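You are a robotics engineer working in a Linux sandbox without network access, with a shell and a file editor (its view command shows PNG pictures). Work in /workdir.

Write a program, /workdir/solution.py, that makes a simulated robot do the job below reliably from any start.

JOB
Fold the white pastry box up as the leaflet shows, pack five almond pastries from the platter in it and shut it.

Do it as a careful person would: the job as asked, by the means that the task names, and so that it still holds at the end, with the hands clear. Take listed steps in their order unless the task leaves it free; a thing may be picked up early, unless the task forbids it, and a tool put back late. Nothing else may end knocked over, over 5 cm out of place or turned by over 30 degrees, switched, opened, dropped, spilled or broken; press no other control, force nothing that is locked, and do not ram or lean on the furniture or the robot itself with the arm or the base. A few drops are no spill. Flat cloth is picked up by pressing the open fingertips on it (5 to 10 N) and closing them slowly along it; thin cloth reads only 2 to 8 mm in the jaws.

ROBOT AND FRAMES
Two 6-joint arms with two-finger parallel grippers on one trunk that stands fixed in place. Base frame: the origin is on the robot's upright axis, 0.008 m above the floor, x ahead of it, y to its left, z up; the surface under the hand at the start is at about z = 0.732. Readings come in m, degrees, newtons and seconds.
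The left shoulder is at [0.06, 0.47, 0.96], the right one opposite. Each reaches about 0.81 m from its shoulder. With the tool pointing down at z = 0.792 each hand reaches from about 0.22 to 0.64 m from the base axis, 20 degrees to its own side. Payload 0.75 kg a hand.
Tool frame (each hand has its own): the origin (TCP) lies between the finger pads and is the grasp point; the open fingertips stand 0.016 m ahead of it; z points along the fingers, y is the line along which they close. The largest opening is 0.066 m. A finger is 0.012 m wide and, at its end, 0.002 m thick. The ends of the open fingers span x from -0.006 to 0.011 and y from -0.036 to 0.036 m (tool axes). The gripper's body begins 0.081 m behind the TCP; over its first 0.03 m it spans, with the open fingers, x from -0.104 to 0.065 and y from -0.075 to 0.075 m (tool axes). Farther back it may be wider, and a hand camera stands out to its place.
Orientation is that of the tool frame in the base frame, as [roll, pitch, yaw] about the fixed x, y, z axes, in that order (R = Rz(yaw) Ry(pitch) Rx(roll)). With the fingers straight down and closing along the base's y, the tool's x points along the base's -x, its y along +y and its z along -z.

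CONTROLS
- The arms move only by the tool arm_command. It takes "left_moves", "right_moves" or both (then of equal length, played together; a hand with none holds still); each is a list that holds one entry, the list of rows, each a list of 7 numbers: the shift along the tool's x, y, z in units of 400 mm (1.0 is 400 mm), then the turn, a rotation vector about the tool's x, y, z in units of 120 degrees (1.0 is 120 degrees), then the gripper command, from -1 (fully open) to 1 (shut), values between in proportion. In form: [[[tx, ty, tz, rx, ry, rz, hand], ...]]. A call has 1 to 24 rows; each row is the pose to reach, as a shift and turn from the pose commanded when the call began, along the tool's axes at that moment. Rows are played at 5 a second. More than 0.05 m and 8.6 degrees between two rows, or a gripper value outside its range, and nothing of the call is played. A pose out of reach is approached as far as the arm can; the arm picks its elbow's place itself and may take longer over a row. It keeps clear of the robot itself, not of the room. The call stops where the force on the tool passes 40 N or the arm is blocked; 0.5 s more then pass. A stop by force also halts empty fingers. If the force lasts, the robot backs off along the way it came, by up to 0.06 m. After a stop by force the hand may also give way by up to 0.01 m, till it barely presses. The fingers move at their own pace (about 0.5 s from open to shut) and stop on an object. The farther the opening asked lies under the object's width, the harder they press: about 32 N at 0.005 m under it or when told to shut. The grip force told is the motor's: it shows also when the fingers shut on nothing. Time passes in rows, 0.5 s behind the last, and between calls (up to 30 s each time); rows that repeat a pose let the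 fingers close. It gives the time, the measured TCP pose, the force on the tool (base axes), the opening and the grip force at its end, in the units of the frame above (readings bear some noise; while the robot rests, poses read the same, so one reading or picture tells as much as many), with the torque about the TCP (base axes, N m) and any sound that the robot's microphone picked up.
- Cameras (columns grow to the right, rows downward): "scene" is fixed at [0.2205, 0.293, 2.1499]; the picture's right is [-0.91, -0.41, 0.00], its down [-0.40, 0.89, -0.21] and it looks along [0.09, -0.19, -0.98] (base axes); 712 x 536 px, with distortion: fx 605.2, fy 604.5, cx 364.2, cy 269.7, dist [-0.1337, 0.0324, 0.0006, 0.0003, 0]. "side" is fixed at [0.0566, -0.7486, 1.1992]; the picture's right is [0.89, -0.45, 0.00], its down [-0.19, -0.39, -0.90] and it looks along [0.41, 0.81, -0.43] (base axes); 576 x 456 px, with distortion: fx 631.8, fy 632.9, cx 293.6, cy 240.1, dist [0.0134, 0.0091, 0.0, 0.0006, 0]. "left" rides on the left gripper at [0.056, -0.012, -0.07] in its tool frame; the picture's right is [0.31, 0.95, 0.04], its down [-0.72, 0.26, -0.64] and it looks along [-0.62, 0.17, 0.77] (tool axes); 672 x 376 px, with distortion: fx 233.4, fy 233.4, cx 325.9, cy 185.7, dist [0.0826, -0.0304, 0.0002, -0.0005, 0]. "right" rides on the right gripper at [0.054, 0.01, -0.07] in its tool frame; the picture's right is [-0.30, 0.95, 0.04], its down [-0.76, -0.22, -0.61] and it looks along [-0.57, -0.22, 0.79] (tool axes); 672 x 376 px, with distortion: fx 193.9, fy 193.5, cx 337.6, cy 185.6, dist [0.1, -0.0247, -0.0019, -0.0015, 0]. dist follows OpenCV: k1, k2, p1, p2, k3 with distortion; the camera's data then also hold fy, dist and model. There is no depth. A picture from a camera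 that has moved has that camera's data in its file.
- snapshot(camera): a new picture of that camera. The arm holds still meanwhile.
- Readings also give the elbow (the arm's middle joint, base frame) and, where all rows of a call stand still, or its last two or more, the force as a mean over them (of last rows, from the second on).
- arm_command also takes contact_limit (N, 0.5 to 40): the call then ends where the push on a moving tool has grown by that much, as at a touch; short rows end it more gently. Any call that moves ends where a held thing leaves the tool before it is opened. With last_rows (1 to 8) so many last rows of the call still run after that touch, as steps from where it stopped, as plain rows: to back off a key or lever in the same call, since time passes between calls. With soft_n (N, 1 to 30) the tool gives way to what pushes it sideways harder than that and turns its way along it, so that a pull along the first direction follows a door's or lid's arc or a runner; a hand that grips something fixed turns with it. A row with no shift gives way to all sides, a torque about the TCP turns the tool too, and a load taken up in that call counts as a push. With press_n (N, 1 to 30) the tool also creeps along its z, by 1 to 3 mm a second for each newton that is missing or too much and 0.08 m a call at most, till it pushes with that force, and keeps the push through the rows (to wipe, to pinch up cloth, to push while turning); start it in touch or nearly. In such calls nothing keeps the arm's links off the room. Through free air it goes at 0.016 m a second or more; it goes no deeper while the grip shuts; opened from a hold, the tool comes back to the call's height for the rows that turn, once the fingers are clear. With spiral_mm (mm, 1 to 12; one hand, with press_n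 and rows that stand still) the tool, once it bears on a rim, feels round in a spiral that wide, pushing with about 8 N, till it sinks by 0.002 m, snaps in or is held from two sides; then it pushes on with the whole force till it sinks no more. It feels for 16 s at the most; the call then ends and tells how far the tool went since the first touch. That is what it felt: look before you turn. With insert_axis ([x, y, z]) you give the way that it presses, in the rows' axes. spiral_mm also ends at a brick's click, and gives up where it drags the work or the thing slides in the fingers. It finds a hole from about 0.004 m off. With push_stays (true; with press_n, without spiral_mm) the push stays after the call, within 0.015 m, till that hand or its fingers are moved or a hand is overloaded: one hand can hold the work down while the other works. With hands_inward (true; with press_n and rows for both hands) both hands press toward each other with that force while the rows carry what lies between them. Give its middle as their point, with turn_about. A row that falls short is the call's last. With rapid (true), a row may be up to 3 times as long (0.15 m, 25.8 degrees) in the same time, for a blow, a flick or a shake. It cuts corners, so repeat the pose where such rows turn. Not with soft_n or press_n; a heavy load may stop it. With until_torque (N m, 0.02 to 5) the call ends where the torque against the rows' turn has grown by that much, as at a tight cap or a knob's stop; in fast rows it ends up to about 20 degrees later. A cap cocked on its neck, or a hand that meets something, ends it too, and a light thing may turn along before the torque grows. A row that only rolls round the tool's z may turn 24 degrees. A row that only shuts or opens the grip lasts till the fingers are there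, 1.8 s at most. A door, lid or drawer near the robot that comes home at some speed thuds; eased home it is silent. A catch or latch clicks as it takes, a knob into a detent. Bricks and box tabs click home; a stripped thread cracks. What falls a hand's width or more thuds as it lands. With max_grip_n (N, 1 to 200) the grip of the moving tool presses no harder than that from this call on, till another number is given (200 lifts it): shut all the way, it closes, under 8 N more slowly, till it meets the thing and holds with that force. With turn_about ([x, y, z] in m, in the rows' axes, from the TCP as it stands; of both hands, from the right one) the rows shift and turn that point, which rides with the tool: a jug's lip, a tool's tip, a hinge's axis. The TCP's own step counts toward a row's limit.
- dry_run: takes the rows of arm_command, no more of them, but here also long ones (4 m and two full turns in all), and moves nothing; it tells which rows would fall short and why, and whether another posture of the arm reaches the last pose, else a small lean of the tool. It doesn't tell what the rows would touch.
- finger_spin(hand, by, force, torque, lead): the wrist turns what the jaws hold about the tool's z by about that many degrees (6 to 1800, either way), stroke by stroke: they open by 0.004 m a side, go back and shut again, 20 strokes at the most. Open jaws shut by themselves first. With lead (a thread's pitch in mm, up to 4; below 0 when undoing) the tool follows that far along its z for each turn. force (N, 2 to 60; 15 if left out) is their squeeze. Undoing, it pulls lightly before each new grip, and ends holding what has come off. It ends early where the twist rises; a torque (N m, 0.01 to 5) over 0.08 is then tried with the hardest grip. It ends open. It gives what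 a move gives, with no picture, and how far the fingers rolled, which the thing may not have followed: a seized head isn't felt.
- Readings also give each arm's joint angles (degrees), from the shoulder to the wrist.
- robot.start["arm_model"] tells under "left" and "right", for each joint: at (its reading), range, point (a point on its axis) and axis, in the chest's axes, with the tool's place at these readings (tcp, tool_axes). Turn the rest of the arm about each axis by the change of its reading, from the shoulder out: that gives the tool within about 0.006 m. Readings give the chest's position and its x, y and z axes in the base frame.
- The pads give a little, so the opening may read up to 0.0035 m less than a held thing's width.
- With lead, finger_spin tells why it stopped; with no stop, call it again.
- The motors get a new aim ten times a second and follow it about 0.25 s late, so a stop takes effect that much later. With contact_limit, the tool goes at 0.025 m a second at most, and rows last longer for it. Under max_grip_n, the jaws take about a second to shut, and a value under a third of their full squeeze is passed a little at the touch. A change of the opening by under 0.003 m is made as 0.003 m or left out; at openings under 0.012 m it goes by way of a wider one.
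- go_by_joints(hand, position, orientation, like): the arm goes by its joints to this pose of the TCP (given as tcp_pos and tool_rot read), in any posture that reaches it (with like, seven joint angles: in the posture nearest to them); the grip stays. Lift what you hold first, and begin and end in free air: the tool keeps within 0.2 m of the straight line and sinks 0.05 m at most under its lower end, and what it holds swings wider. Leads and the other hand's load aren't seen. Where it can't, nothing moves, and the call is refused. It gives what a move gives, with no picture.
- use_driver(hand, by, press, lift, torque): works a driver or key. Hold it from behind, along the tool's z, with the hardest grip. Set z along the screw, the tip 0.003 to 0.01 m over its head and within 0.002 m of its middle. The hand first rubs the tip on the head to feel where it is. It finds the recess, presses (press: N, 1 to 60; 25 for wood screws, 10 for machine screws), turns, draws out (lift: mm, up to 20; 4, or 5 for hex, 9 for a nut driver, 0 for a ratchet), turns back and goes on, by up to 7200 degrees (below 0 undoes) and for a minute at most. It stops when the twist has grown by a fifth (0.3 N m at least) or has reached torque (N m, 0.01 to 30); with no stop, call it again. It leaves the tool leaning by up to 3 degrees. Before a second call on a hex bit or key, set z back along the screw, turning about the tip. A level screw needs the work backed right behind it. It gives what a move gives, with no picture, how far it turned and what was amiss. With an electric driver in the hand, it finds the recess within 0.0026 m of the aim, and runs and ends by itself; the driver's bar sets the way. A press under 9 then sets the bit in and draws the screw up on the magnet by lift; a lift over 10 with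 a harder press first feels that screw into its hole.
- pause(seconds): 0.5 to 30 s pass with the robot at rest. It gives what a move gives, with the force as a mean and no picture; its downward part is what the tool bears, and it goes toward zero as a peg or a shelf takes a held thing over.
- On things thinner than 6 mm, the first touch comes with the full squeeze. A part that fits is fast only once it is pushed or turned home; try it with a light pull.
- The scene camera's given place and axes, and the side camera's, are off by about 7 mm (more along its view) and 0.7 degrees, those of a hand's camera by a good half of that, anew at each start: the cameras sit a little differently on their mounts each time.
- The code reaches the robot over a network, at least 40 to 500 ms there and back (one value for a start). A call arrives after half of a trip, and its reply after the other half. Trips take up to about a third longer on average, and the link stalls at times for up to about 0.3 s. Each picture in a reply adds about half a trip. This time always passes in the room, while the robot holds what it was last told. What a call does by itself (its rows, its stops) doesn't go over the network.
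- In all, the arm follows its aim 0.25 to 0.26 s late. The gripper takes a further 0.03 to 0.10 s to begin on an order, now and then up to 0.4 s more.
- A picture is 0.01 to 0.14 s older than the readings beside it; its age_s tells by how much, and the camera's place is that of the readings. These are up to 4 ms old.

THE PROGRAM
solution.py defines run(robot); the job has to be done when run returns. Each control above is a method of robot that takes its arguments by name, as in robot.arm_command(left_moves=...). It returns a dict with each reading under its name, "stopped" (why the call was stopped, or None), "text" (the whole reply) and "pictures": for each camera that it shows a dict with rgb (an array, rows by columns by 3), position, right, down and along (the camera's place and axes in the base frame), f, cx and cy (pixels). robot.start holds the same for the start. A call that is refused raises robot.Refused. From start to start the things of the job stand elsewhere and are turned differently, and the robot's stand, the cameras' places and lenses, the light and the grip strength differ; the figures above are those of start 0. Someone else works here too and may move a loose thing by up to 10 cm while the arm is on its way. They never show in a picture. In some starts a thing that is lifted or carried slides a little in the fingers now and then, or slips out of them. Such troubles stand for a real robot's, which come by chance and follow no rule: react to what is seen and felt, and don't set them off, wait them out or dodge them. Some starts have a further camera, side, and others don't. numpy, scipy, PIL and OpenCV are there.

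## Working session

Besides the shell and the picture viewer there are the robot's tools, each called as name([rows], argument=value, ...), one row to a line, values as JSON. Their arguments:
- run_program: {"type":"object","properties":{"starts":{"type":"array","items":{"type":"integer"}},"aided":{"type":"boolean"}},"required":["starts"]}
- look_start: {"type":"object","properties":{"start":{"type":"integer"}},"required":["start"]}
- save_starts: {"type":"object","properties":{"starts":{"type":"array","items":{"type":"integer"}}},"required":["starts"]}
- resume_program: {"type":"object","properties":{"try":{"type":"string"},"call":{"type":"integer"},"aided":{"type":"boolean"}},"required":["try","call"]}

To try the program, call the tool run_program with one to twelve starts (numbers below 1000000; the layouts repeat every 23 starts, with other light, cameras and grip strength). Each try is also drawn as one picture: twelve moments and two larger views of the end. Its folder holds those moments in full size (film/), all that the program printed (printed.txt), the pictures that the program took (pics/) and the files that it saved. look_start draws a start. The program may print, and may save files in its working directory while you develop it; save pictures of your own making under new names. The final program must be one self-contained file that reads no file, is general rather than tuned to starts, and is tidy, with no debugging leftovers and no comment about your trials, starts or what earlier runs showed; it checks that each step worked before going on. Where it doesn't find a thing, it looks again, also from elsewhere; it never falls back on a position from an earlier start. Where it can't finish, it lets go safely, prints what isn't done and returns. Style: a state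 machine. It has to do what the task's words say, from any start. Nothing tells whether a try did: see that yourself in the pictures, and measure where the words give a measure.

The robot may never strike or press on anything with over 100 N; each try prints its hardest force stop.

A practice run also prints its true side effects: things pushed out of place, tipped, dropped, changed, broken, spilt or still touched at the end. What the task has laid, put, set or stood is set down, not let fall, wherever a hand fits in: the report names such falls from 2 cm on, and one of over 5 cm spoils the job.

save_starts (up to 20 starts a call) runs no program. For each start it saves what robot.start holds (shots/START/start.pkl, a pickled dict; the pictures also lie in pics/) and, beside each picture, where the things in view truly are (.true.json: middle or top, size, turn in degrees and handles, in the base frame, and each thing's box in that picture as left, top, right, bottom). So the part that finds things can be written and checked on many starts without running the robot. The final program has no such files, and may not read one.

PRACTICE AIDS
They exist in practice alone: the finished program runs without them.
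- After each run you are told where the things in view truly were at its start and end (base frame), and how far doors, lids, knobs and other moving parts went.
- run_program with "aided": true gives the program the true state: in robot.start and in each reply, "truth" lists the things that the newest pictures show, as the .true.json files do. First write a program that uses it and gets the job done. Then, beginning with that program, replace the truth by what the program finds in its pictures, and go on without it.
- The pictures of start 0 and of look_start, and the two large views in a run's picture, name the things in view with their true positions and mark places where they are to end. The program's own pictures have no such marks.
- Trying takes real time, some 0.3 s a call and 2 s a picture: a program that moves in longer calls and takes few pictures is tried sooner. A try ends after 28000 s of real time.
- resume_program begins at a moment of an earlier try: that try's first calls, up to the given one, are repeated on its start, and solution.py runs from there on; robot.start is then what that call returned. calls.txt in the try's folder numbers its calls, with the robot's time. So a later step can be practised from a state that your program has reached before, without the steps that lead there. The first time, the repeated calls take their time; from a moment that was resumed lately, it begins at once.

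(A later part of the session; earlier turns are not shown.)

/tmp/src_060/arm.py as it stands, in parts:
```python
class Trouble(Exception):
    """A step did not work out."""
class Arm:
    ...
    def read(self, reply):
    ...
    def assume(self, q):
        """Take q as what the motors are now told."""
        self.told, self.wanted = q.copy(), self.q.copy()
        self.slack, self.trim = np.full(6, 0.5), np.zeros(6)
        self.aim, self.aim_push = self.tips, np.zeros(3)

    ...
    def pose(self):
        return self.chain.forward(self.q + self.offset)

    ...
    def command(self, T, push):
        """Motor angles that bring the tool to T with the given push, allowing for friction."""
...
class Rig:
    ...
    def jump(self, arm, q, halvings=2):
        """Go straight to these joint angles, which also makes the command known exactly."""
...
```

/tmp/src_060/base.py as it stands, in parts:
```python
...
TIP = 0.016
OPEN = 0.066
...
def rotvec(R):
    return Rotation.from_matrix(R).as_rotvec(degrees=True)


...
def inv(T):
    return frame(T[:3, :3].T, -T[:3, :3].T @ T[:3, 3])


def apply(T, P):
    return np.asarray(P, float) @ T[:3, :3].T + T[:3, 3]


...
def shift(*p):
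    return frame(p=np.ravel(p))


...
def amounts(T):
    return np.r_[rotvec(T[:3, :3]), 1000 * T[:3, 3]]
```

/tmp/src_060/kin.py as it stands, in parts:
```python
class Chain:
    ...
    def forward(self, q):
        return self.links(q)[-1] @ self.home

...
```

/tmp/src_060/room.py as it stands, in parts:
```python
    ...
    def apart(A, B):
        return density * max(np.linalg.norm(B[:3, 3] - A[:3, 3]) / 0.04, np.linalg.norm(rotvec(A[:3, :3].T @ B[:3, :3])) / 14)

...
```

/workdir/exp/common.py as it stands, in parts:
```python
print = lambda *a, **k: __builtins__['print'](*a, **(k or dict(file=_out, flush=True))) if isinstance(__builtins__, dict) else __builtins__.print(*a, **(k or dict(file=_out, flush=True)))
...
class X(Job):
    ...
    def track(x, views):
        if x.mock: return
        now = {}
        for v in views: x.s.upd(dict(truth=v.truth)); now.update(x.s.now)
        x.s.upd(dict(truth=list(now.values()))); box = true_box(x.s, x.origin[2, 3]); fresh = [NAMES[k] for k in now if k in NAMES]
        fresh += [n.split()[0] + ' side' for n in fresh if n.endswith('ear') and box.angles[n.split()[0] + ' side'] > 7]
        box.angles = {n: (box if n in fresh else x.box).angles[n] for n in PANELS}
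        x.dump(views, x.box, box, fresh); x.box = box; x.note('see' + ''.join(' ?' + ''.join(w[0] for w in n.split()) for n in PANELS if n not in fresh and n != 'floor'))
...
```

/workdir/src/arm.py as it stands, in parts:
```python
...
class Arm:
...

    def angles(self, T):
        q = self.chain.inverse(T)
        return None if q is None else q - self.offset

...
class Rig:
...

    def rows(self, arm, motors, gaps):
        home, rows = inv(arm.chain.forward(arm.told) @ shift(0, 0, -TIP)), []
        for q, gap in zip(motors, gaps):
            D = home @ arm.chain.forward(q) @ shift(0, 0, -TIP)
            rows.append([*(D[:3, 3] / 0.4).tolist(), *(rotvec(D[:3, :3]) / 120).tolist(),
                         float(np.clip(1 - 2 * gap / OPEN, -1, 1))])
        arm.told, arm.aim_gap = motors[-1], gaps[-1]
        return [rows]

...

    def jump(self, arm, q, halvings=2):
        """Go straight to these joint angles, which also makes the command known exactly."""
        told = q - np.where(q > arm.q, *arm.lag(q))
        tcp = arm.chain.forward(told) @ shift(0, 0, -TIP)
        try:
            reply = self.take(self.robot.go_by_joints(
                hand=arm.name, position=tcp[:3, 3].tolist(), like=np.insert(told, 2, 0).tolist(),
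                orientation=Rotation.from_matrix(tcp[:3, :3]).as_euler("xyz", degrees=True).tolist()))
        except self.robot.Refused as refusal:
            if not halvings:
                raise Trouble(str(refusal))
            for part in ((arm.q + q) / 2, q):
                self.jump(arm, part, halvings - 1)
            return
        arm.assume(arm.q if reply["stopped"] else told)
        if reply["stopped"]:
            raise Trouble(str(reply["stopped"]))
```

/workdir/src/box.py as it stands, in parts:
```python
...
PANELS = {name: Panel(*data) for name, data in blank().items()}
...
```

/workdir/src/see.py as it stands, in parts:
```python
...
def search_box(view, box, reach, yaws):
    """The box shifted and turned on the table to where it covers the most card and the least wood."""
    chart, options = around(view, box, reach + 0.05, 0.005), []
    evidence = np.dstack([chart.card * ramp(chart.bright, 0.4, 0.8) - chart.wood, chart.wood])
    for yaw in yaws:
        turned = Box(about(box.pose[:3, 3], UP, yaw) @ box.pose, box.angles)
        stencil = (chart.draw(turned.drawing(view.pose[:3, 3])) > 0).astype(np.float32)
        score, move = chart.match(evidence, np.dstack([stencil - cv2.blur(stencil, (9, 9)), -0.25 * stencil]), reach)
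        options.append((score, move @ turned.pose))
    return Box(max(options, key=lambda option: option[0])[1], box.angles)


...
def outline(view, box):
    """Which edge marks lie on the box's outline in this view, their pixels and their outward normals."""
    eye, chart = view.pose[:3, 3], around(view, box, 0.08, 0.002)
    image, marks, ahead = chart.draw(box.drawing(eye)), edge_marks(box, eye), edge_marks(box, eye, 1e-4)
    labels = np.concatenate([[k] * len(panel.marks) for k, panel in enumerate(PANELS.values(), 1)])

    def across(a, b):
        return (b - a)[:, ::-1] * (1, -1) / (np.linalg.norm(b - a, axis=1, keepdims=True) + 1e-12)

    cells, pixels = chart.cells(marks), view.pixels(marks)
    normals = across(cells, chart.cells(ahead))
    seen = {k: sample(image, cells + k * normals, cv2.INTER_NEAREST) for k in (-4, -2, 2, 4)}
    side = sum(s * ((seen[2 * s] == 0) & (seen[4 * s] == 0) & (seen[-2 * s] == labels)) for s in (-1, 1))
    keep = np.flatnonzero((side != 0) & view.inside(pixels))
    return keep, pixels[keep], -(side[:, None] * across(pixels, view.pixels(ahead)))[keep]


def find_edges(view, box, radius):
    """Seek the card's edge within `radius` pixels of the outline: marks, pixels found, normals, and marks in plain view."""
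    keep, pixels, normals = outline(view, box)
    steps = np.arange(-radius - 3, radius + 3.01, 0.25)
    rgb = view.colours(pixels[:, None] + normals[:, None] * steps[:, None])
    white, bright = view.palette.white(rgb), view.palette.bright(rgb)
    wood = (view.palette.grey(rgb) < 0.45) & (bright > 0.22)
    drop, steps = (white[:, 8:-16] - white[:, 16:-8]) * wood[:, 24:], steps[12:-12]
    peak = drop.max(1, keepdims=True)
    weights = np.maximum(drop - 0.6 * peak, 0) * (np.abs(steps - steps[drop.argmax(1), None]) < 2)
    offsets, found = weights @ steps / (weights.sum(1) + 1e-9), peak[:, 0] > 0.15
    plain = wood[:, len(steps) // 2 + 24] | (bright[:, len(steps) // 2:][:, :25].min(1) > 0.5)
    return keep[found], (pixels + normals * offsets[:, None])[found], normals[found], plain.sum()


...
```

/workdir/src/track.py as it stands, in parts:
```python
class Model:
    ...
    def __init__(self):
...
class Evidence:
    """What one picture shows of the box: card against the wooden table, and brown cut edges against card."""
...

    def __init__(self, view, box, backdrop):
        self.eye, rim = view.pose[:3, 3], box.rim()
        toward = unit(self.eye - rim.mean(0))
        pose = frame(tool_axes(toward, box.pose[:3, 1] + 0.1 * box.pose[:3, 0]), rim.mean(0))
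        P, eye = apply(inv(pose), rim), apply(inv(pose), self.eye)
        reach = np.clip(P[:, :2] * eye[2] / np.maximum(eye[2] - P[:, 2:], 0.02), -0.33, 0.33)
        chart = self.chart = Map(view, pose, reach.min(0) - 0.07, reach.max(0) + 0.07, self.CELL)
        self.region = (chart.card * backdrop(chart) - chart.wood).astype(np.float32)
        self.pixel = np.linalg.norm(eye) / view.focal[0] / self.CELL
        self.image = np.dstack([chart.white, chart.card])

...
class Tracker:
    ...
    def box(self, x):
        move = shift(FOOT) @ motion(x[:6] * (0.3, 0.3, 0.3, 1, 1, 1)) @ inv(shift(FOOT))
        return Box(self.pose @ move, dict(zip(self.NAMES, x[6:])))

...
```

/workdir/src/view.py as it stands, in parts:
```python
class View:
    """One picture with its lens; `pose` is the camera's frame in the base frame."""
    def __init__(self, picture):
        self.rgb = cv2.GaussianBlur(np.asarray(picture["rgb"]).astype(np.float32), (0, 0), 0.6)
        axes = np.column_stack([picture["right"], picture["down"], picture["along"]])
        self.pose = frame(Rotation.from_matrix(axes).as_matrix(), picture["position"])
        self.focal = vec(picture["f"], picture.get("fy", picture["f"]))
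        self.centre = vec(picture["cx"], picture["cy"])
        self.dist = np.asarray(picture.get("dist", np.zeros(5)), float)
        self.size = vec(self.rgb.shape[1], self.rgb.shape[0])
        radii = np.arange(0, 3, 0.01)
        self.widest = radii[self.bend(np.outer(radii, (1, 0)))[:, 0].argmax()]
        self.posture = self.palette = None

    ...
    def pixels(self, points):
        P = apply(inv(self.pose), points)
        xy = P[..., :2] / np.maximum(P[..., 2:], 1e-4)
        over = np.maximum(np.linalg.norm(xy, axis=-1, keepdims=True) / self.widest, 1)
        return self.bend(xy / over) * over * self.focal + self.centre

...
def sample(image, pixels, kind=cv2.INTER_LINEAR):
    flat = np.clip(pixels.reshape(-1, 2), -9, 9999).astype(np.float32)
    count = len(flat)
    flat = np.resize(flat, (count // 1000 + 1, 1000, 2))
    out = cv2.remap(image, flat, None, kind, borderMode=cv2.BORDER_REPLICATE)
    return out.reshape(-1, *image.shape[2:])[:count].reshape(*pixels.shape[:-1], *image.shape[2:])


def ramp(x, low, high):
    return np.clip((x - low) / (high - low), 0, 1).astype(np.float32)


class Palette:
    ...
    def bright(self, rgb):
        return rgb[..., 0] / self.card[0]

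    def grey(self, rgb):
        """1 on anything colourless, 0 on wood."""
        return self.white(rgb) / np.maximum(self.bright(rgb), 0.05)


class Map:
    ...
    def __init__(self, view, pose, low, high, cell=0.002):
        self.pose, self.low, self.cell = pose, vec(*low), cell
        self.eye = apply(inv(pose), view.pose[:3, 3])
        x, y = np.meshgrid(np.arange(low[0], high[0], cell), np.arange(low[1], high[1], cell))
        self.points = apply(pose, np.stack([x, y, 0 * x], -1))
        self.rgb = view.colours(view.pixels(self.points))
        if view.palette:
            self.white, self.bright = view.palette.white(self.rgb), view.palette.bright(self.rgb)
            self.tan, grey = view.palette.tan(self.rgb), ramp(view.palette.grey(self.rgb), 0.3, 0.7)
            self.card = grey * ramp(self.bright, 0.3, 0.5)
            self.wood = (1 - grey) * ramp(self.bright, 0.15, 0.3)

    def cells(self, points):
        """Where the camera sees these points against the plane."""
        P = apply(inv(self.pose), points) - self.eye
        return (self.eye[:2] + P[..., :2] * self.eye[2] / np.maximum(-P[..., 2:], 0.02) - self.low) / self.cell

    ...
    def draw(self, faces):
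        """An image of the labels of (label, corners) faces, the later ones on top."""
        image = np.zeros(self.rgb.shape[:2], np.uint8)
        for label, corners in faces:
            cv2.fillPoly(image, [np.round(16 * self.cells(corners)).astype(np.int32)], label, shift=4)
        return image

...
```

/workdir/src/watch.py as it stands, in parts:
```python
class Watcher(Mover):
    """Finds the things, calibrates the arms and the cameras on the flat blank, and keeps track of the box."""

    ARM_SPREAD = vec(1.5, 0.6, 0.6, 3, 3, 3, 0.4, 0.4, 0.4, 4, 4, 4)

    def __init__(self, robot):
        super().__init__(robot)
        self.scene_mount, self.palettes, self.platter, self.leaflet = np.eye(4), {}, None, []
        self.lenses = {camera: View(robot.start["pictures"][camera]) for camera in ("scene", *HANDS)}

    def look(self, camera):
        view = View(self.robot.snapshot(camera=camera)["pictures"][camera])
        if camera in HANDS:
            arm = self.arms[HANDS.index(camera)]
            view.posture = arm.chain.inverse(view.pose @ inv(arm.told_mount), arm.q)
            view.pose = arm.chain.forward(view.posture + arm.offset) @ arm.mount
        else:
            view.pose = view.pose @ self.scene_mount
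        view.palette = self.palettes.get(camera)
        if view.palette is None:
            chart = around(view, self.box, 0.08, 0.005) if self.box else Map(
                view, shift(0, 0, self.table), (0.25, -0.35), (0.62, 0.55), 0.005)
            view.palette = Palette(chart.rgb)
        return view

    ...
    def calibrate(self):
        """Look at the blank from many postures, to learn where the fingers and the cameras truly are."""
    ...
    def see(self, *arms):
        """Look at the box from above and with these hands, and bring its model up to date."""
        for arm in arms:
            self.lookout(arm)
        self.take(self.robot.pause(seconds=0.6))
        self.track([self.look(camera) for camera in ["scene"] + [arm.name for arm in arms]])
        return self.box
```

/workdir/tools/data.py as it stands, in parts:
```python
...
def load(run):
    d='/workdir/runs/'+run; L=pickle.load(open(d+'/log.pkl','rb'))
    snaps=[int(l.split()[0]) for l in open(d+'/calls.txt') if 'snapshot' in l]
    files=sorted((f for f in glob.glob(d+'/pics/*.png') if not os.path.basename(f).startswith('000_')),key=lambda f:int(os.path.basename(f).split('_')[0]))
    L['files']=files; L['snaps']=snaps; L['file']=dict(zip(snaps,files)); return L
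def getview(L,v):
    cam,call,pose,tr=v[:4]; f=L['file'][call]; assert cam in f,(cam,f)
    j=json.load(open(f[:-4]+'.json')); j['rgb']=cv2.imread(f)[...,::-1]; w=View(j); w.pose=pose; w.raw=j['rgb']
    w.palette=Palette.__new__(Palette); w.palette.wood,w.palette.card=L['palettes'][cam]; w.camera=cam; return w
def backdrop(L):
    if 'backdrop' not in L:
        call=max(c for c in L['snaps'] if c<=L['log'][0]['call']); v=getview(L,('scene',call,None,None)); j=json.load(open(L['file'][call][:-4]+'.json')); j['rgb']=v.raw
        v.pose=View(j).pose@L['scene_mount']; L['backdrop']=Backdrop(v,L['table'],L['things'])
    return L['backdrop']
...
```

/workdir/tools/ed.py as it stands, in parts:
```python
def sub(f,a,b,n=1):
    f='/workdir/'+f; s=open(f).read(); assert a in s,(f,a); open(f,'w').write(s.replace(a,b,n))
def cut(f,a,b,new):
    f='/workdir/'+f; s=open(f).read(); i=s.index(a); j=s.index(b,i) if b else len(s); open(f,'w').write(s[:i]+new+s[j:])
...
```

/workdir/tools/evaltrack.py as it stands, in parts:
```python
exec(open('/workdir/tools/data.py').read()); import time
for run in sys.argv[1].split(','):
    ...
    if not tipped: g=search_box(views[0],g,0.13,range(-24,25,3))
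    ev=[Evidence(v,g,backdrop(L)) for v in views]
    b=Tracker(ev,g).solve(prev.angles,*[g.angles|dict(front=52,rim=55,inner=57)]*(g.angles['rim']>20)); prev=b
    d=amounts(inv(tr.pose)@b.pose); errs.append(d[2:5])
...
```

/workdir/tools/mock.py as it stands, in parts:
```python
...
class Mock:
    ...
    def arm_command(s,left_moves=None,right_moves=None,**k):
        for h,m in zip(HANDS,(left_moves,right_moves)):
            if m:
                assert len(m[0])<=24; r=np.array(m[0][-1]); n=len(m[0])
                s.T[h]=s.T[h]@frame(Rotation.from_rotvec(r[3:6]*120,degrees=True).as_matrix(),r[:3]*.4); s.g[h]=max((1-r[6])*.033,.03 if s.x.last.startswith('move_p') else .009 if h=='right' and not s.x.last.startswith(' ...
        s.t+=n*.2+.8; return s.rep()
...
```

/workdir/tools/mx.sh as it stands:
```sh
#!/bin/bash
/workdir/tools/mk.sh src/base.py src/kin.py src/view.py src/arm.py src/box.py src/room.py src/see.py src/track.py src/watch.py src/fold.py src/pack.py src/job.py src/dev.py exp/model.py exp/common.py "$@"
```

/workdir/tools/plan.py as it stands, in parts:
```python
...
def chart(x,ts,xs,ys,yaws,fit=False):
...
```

```bash
cd /workdir && sed -i "s/\]\*(g.angles\['rim'\]>20)/]*int(g.angles['rim']>20)/" tools/evaltrack.py
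export OMP_NUM_THREADS=1; (python3 tools/evaltrack.py 060_start2 > /tmp/e1.txt &  python3 tools/evaltrack.py 060_start3,060_start9 > /tmp/e2.txt; wait); cat /tmp/e1.txt /tmp/e2.txt
```

```text
3 turn_up near side [ 0.4  0.6 -0.2] 811 nw=5/0
18 crease_front  [-0.1 -2.1  0.9] 1188 rim=46/62 inner=24/14
20 drag  [-0.  -1.2 -0.2] 1461 rim=50/62 nfe=85/89
21 lock_front  [ 0.3  0.6 -1.1] 1193 nfe=85/90
22 lock_front  [0.4 0.1 0.6] 1611 rim=50/62 inner=25/14 nfe=82/88 ffe=82/87
24 lock_front  [0.5 0.8 0.3] 1717 nfe=83/90
25 seat_front  [0.4 0.9 0.5] 1520 nfe=85/90
26 take_front  [-1.3 -0.3  0.6  4.4 -1.2] 2915 nfe=84/90 nbe=93/88
27 fold_aloft far wing [ 0.1 -0.7  0.8  3.7 -0.1] 1064 nfe=84/90 nbe=95/88
28 fold_aloft near wing [ 0.5  1.5  0.4  1.1 -1.3] 4566 nfe=83/90
29 fold_aloft flap [-0.2  0.8  0.8] 1529 nfe=84/90 nbe=93/88 nw=75/81
32 drag  [-0.2  0.4  1. ] 1571 nfe=85/90 nbe=94/88
34 press_over near wing [0.1 0.6 0.7] 2046 nfe=85/90 nbe=93/88
35 press_over far wing [0.3 0.9 1.3] 2000 nbe=93/88
38 stand_lid  [0.2 1.8 1.4] 1341 nfe=85/90
40 move_pastry  [0.1 1.6 2. ] 1531 front=85/90 nfe=84/90 nbe=94/90
42 move_pastry  [0.3 3.4 3.3] 585 front=83/90 inner=108/96 nfe=81/90 nbe=98/90
44 move_pastry  [0.3 2.3 2.7] 3590 front=84/90 inner=110/96 nfe=82/90 nbe=98/90
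46 move_pastry  [0.  1.7 4.6] 14973 front=84/90 inner=114/96 flap=60/52 nfe=82/90 nbe=99/90
48 move_pastry  [0.1 2.4 4.9] 15641 front=81/90 inner=118/96 nfe=80/90 nbe=100/90 ffe=80/90
060_start2 n 36 median [0.3 0.6 0.3] sd [0.2 1.3 1.4] s each 2.3
1 lift_ear near back ear [ 0.4 -1.3  0.9] 2078 nw=5/0
17 twist_ear far front ea [ 0.3 -1.3  1.1] 3365 nbe=91/86
18 twist_ear far front ea [ 0.2 -1.9  1.4] 2843 nbe=92/86
20 raise_front  [ 0.4 -1.4  0.6] 2541 nfe=78/89
21 crease_front  [ 0.  -2.3  0.6] 2932 rim=46/10 inner=26/64
24 drag  [ 0.  -0.6 -0.7] 1839 rim=50/10 inner=23/63
28 drag  [ 0.2 -0.9 -0.5] 2151 rim=52/10 inner=21/63
32 drag  [ 0.1 -0.8  0.2] 2117 rim=52/10 inner=22/63
060_start3 n 23 median [ 0.2 -0.8  0.6] sd [0.1 0.6 0.5] s each 2.0
20 twist_ear far front ea [ 0.1 -3.3  0.6] 6538 nbe=88/83
24 crease_front  [ 0.1 -2.9 -0.4] 6561 rim=46/12 inner=28/60
26 lock_front  [ 0.1 -2.6 -0.2] 4686 rim=26/12 inner=54/69
27 lock_front  [ 0.1 -2.1 -1. ] 6600 rim=30/12 inner=56/75
28 lock_front  [-0.  -2.9 -1.7] 5232 rim=29/12 inner=55/75
29 lock_front  [-0.1 -3.5 -0.6] 5190 rim=23/12 inner=61/77
31 lock_front  [ 0.2 -2.5  0. ] 5795 inner=65/76
32 lock_front  [ 0.2 -2.1  0.1] 4385 inner=65/76
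33 lock_front  [ 0.  -2.6 -0.2] 7025 rim=47/32 inner=58/76
34 lock_front  [ 0.3 -1.  -0.5] 4645 rim=47/32 inner=58/74
35 lock_front  [-0.  -2.8 -1.5] 5087 rim=46/28 inner=56/76 ffe=80/86
36 lock_front  [ 0.1 -2.6 -1.1] 4765 rim=48/33 inner=58/76
060_start9 n 24 median [ 0.  -2.8 -0.1] sd [0.1 0.5 0.7] s each 2.1
```

```bash
cd /workdir && cut -c1-150 runs/060_start9/out.txt | sed 's/ ?[a-z]*//g' | grep -A1 -E 'squeezed' | tail -22; grep -rhi -E "someone|moved by|nudg|slip" runs/060_*/*.txt | grep -v '^ ' | sort | uniq -c | head; ls runs/060_start9
```

```text
432 home r-3,-78,4 e-7,1,-3 F0,6,19 g32/30 B396,103,748 -10/0 
--
455 squeezed r-1,-77,1 e-5,3,-8 F12,28,-4 g31/28 B386,118,748 -9/0 iw=128 wt=15
456 home r-2,-80,3 e-7,0,-3 F-7,-17,17 g30/31  
--
489 squeezed r0,-88,10 e-1,-2,1 F7,11,-2 g9/21 B366,103,748 -11/0 fw=91 ls=88 rs=88 wt=57
490 home r0,-90,10 e1,-1,4 F13,18,10 g10/24 B368,104,748 -11/0 iw=119 wt=60
--
518 squeezed r-3,-81,1 e-4,2,-8 F13,25,-3 g23/27 B365,93,748 -11/0 fw=90 iw=121 wt=38
519 home r-2,-83,4 e-4,0,-3 F-9,-14,20 g23/27 B364,92,748 -11/0 iw=124 wt=34
--
545 squeezed r1,-89,9 e1,1,-1 F11,18,0 g9/21 B367,107,748 -11/0 iw=121 ls=88 rs=88 wt=58
546 home r1,-89,8 e2,1,2 F13,20,7 g9/24 B368,107,748 -11/0 iw=119 wt=60
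--
568 squeezed r-1,-82,1 e-3,1,-8 F10,19,1 g22/29 B364,94,748 -11/0 fw=90 iw=124 wt=35
569 home r-1,-83,4 e-3,0,-3 F-2,-4,18 g23/31 B364,93,748 -11/0 
--
595 squeezed r-1,-79,1 e-4,1,-8 F14,30,-4 g30/29 B362,100,748 -11/0 iw=123 wt=21
596 home r-1,-80,4 e-3,0,-2 F-12,-19,6 g30/29 B363,100,748 -11/0 fw=90 iw=118 lfe=91 ls=86 rfe=91 rs=86 wt=27
--
622 squeezed r-2,-82,1 e-3,1,-8 F14,28,-4 g22/30 B362,111,748 -11/0 fw=90 iw=126 wt=33
   ! 623 stopped in row 13 (right hand): the force on the tool passed its limit at 40 N (the readings are from after the stop); the commanded pose is 
calls.txt
film
film.png
log.pkl
out.txt
pics
printed.txt
solution.py
```

```bash
cd /workdir
python3 - <<'E'
exec(open('tools/ed.py').read())
cut('src/arm.py','    def rows(self','    def jump(','''    def rows(self, arm, goals):
        """Rows that take the arm through these motor angles and finger gaps."""
        home, rows = inv(arm.tcp(arm.told)), []
        for goal in goals:
            D = home @ arm.tcp(goal[:6])
            rows.append([*(D[:3, 3] / 0.4).tolist(), *(rotvec(D[:3, :3]) / 120).tolist(),
                         float(np.clip(1 - 2 * goal[6] / OPEN, -1, 1))])
        arm.told, arm.aim_gap = goals[-1, :6], goals[-1, 6]
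        return [rows]

    def filled(self, arms, goals):
        """The goals, with more between those that are over a row apart."""
        out = [np.array([np.r_[arm.told, arm.aim_gap] for arm in arms])]
        for goal in goals:
            steps = [amounts(inv(arm.tcp(a[:6])) @ arm.tcp(b[:6])) for arm, a, b in zip(arms, out[-1], goal)]
            parts = max(max(np.linalg.norm(step[:3]) / 7.8, np.linalg.norm(step[3:]) / 46) for step in steps)
            out.extend(np.linspace(out[-1], goal, int(parts) + 2)[1:])
        return np.array(out[1:])

    def play(self, *paths, sliding=True, **options):
        """Play the paths together; with `sliding`, what is between the fingers may give way."""
        arms, count = [path.arm for path in paths], max(len(path.steps) for path in paths)
        steps = zip(*(path.steps + [path.end] * (count - len(path.steps)) for path in paths))
        goals = np.array([[np.r_[arm.command(T, push), gap] for arm, (T, gap, push) in zip(arms, step)] for step in steps])
        while len(goals):
            goals, done = self.filled(arms, goals), 24
            moves = {arm.name + "_moves": self.rows(arm, goals[:done, k]) for k, arm in enumerate(arms)}
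            try:
                reply = self.take(self.robot.arm_command(**moves, **options))
                amiss = "an arm fell short of its aim" if "out of reach" in reply["text"] else reply["stopped"]
            except self.robot.Refused as refusal:
                amiss = str(refusal)
            if amiss and sliding and "left the tool" in amiss:
                row = re.search(r"in row (\\d+)", amiss)
                done = int(row.group(1)) if row else done
                for arm in arms:
                    arm.told = arm.q
            elif amiss:
                for arm in arms:
                    arm.assume(arm.q)
                raise Trouble(amiss)
            goals = goals[done:]

''')
sub('src/arm.py','''    def angles(self, T):''','''    def tcp(self, q):
        """The tool's pose as the robot itself reckons it."""
        return self.chain.forward(q) @ shift(0, 0, -TIP)

    def angles(self, T):''')
sub('src/arm.py','tcp = arm.chain.forward(told) @ shift(0, 0, -TIP)','tcp = arm.tcp(told)')
sub('src/view.py','self.posture = self.palette = None','self.posture = self.palette = self.backdrop = None')
sub('src/view.py','''            self.wood = (1 - grey) * ramp(self.bright, 0.15, 0.3)
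''','''            self.wood = (1 - grey) * ramp(self.bright, 0.15, 0.3)
            self.plain = view.backdrop(self) if view.backdrop else np.ones(grey.shape, bool)
''')
sub('src/see.py','chart.card * ramp(chart.bright, 0.4, 0.8) - chart.wood','chart.card * chart.plain * ramp(chart.bright, 0.3, 0.6) - chart.wood')
sub('src/see.py','''their pixels and their outward normals."""''','''their pixels, their outward normals, and whether wood lies round them."""''')
sub('src/see.py','''    return keep, pixels[keep], -(side[:, None] * across(pixels, view.pixels(ahead)))[keep]''','''    clear = sample(cv2.erode(chart.plain.astype(np.uint8), np.ones((21, 21))), cells[keep], cv2.INTER_NEAREST) > 0
    return keep, pixels[keep], -(side[:, None] * across(pixels, view.pixels(ahead)))[keep], clear''')
sub('src/see.py','keep, pixels, normals = outline','keep, pixels, normals, clear = outline')
sub('src/see.py','| (bright[:, len(steps) // 2:][:, :25].min(1) > 0.5)','| clear & (bright[:, len(steps) // 2:][:, :25].min(1) > 0.5)')
sub('src/track.py','def __init__(self, view, box, backdrop):','def __init__(self, view, box):')
sub('src/track.py','(chart.card * backdrop(chart) - chart.wood).astype(np.float32)','''chart.card * chart.plain - chart.wood
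        self.region[chart.draw([(1, apply(box.pose @ shift(0, 0, z), 0.88 * PANELS["floor"].outline)) for z in (0, 0.012)]) > 0] = 0''')
sub('src/watch.py','view.palette = self.palettes.get(camera)','view.palette, view.backdrop = self.palettes.get(camera), self.backdrop')
sub('src/watch.py','''np.eye(4), {}, None, []
''','''np.eye(4), {}, None, []
        self.backdrop, self.windows, self.seen = None, {}, {}
''')
sub('tools/data.py',"w.camera=cam; return w","w.camera=cam; w.backdrop=backdrop(L) if pose is not None else None; return w")
sub('tools/evaltrack.py',"Evidence(v,g,backdrop(L))","Evidence(v,g)")
E
cat > tools/recal.py <<'E'
exec(open('/workdir/tools/lib.py').read())
for run in sys.argv[1].split(','):
    d='/workdir/runs/'+run; files=sorted((f for f in glob.glob(d+'/pics/*.png') if not os.path.basename(f).startswith('000_')),key=lambda f:int(os.path.basename(f).split('_')[0]))
    class Rb:
        start=start(int(run.split('start')[1]))
        def snapshot(s,camera):
            f=files.pop(0); assert camera in f; j=json.load(open(f[:-4]+'.json')); j['rgb']=cv2.imread(f)[...,::-1]; return dict(pictures={camera:j})
        def pause(s,**k): pass
    class W(Watcher):
        def travel(s,a,q): a.q=q
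        def take(s,r): pass
        def note(s,t): print('-' if 'None' in t else '+',end='')
    w=W(Rb())
    try: w.calibrate()
    except Trouble as t: print(t)
    print(run,*[a.offset.round(1) for a in w.arms],(1000*w.box.pose[:3,3]).round(1),*[amounts(inv(a.told_mount)@a.mount).round(1) for a in w.arms])
E
export OMP_NUM_THREADS=1; python3 tools/recal.py 060_start0,060_start4,060_start9; python3 -c "
import pickle;b=pickle.load(open('/workdir/tools/boxes.pkl','rb'));print([(b[i][:3,3]*1000).round(1) for i in (0,4,9)])"
```

```text
++++++++++++++++++++++++060_start0 [ 0.2  0.1 -0.2 -1.5 -0.5  0.3] [ 0.7  0.5 -0.  -1.  -2.7 -0.3] [386.5 144.  731.4] [ 0.2  0.   0.  -1.7 -1.9  9.9] [-0.1 -0.1 -0.1  0.2 -0.4  1.5]
++++++++++++++++++++++++060_start4 [ 1.8  0.2 -0.4 -3.6 -0.7  2. ] [-0.3  0.3 -0.4 -0.3  1.2  0.5] [454.3 268.3 732.5] [-0.4 -0.2 -0.2  2.1  1.  -7.6] [-0.2  0.4  0.3  1.4  2.6  0.7]
++++++++++++++++++++++++060_start9 [-0.4 -0.1  0.1  1.2  0.9 -0.6] [ 0.2 -0.2  0.2 -0.2  0.6 -1.3] [335.9  92.2 748. ] [-0.3 -0.   0.  -1.3  2.6  1.4] [-0.2  0.  -0.   1.1  2.8  1.9]
[array([383. , 141.3, 733.1]), array([451.8, 269.7, 733. ]), array([338.8,  92.5, 748.1])]
```

```bash
cd /workdir && sed -i 's/0.4, 0.4, 0.4, 4, 4, 4)/0.4, 0.4, 0.4, 4, 4, 8)/' src/watch.py && cat > /tmp/a.py <<'E'
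src=open('/workdir/tools/recal.py').read()
rows=[]
exec(src+'''
    row=[]
    for a in w.arms:
        fs=sorted(glob.glob(d+f'/pics/0*_{a.name}.png'))[1:13]; im=np.max([cv2.imread(f) for f in fs],0); j=json.load(open(fs[0][:-4]+'.json')); j['rgb']=im; v=View(j); v.pose=a.mount
        for s in (-1,1):
            px=v.pixels(np.array([(x,s*y,0) for x,y in ((-.00156,.033),(.0082,.033),(.0082,.03473),(-.00156,.03473))])); c=px.mean(0).round().astype(int)
            cr=cv2.resize(im[c[1]-20:c[1]+20,c[0]-20:c[0]+20],None,fx=7,fy=7,interpolation=cv2.INTER_CUBIC)
            cv2.polylines(cr,[np.round((px-c+20.5)*7-.5).astype(np.int32)],True,(0,255,0)); row.append(cr)
    rows.append(np.hstack(row))
''')
cv2.imwrite('/tmp/m.png',np.vstack(rows))
E
export OMP_NUM_THREADS=1; python3 /tmp/a.py 060_start0,060_start4,060_start9
```

```text
++++++++++++++++++++++++060_start0 [ 0.2  0.1 -0.2 -1.5 -0.5  0.3] [ 0.7  0.5 -0.  -1.  -2.7 -0.3] [386.5 144.  731.2] [ 0.2  0.   0.  -1.7 -2.  10. ] [-0.1 -0.1 -0.1  0.2 -0.5  1.5]
++++++++++++++++++++++++060_start4 [ 1.8  0.2 -0.4 -3.6 -0.7  2. ] [-0.2  0.3 -0.4 -0.3  1.2  0.5] [454.3 268.3 732.6] [-0.4 -0.2 -0.2  2.1  1.  -7.6] [-0.2  0.4  0.3  1.4  2.6  0.8]
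++++++++++++++++++++++++060_start9 [-0.4 -0.1  0.1  1.2  0.9 -0.6] [ 0.2 -0.2  0.2 -0.2  0.6 -1.3] [335.9  92.2 748. ] [-0.3 -0.   0.  -1.3  2.5  1.4] [-0.2  0.  -0.   1.1  2.8  1.9]
```

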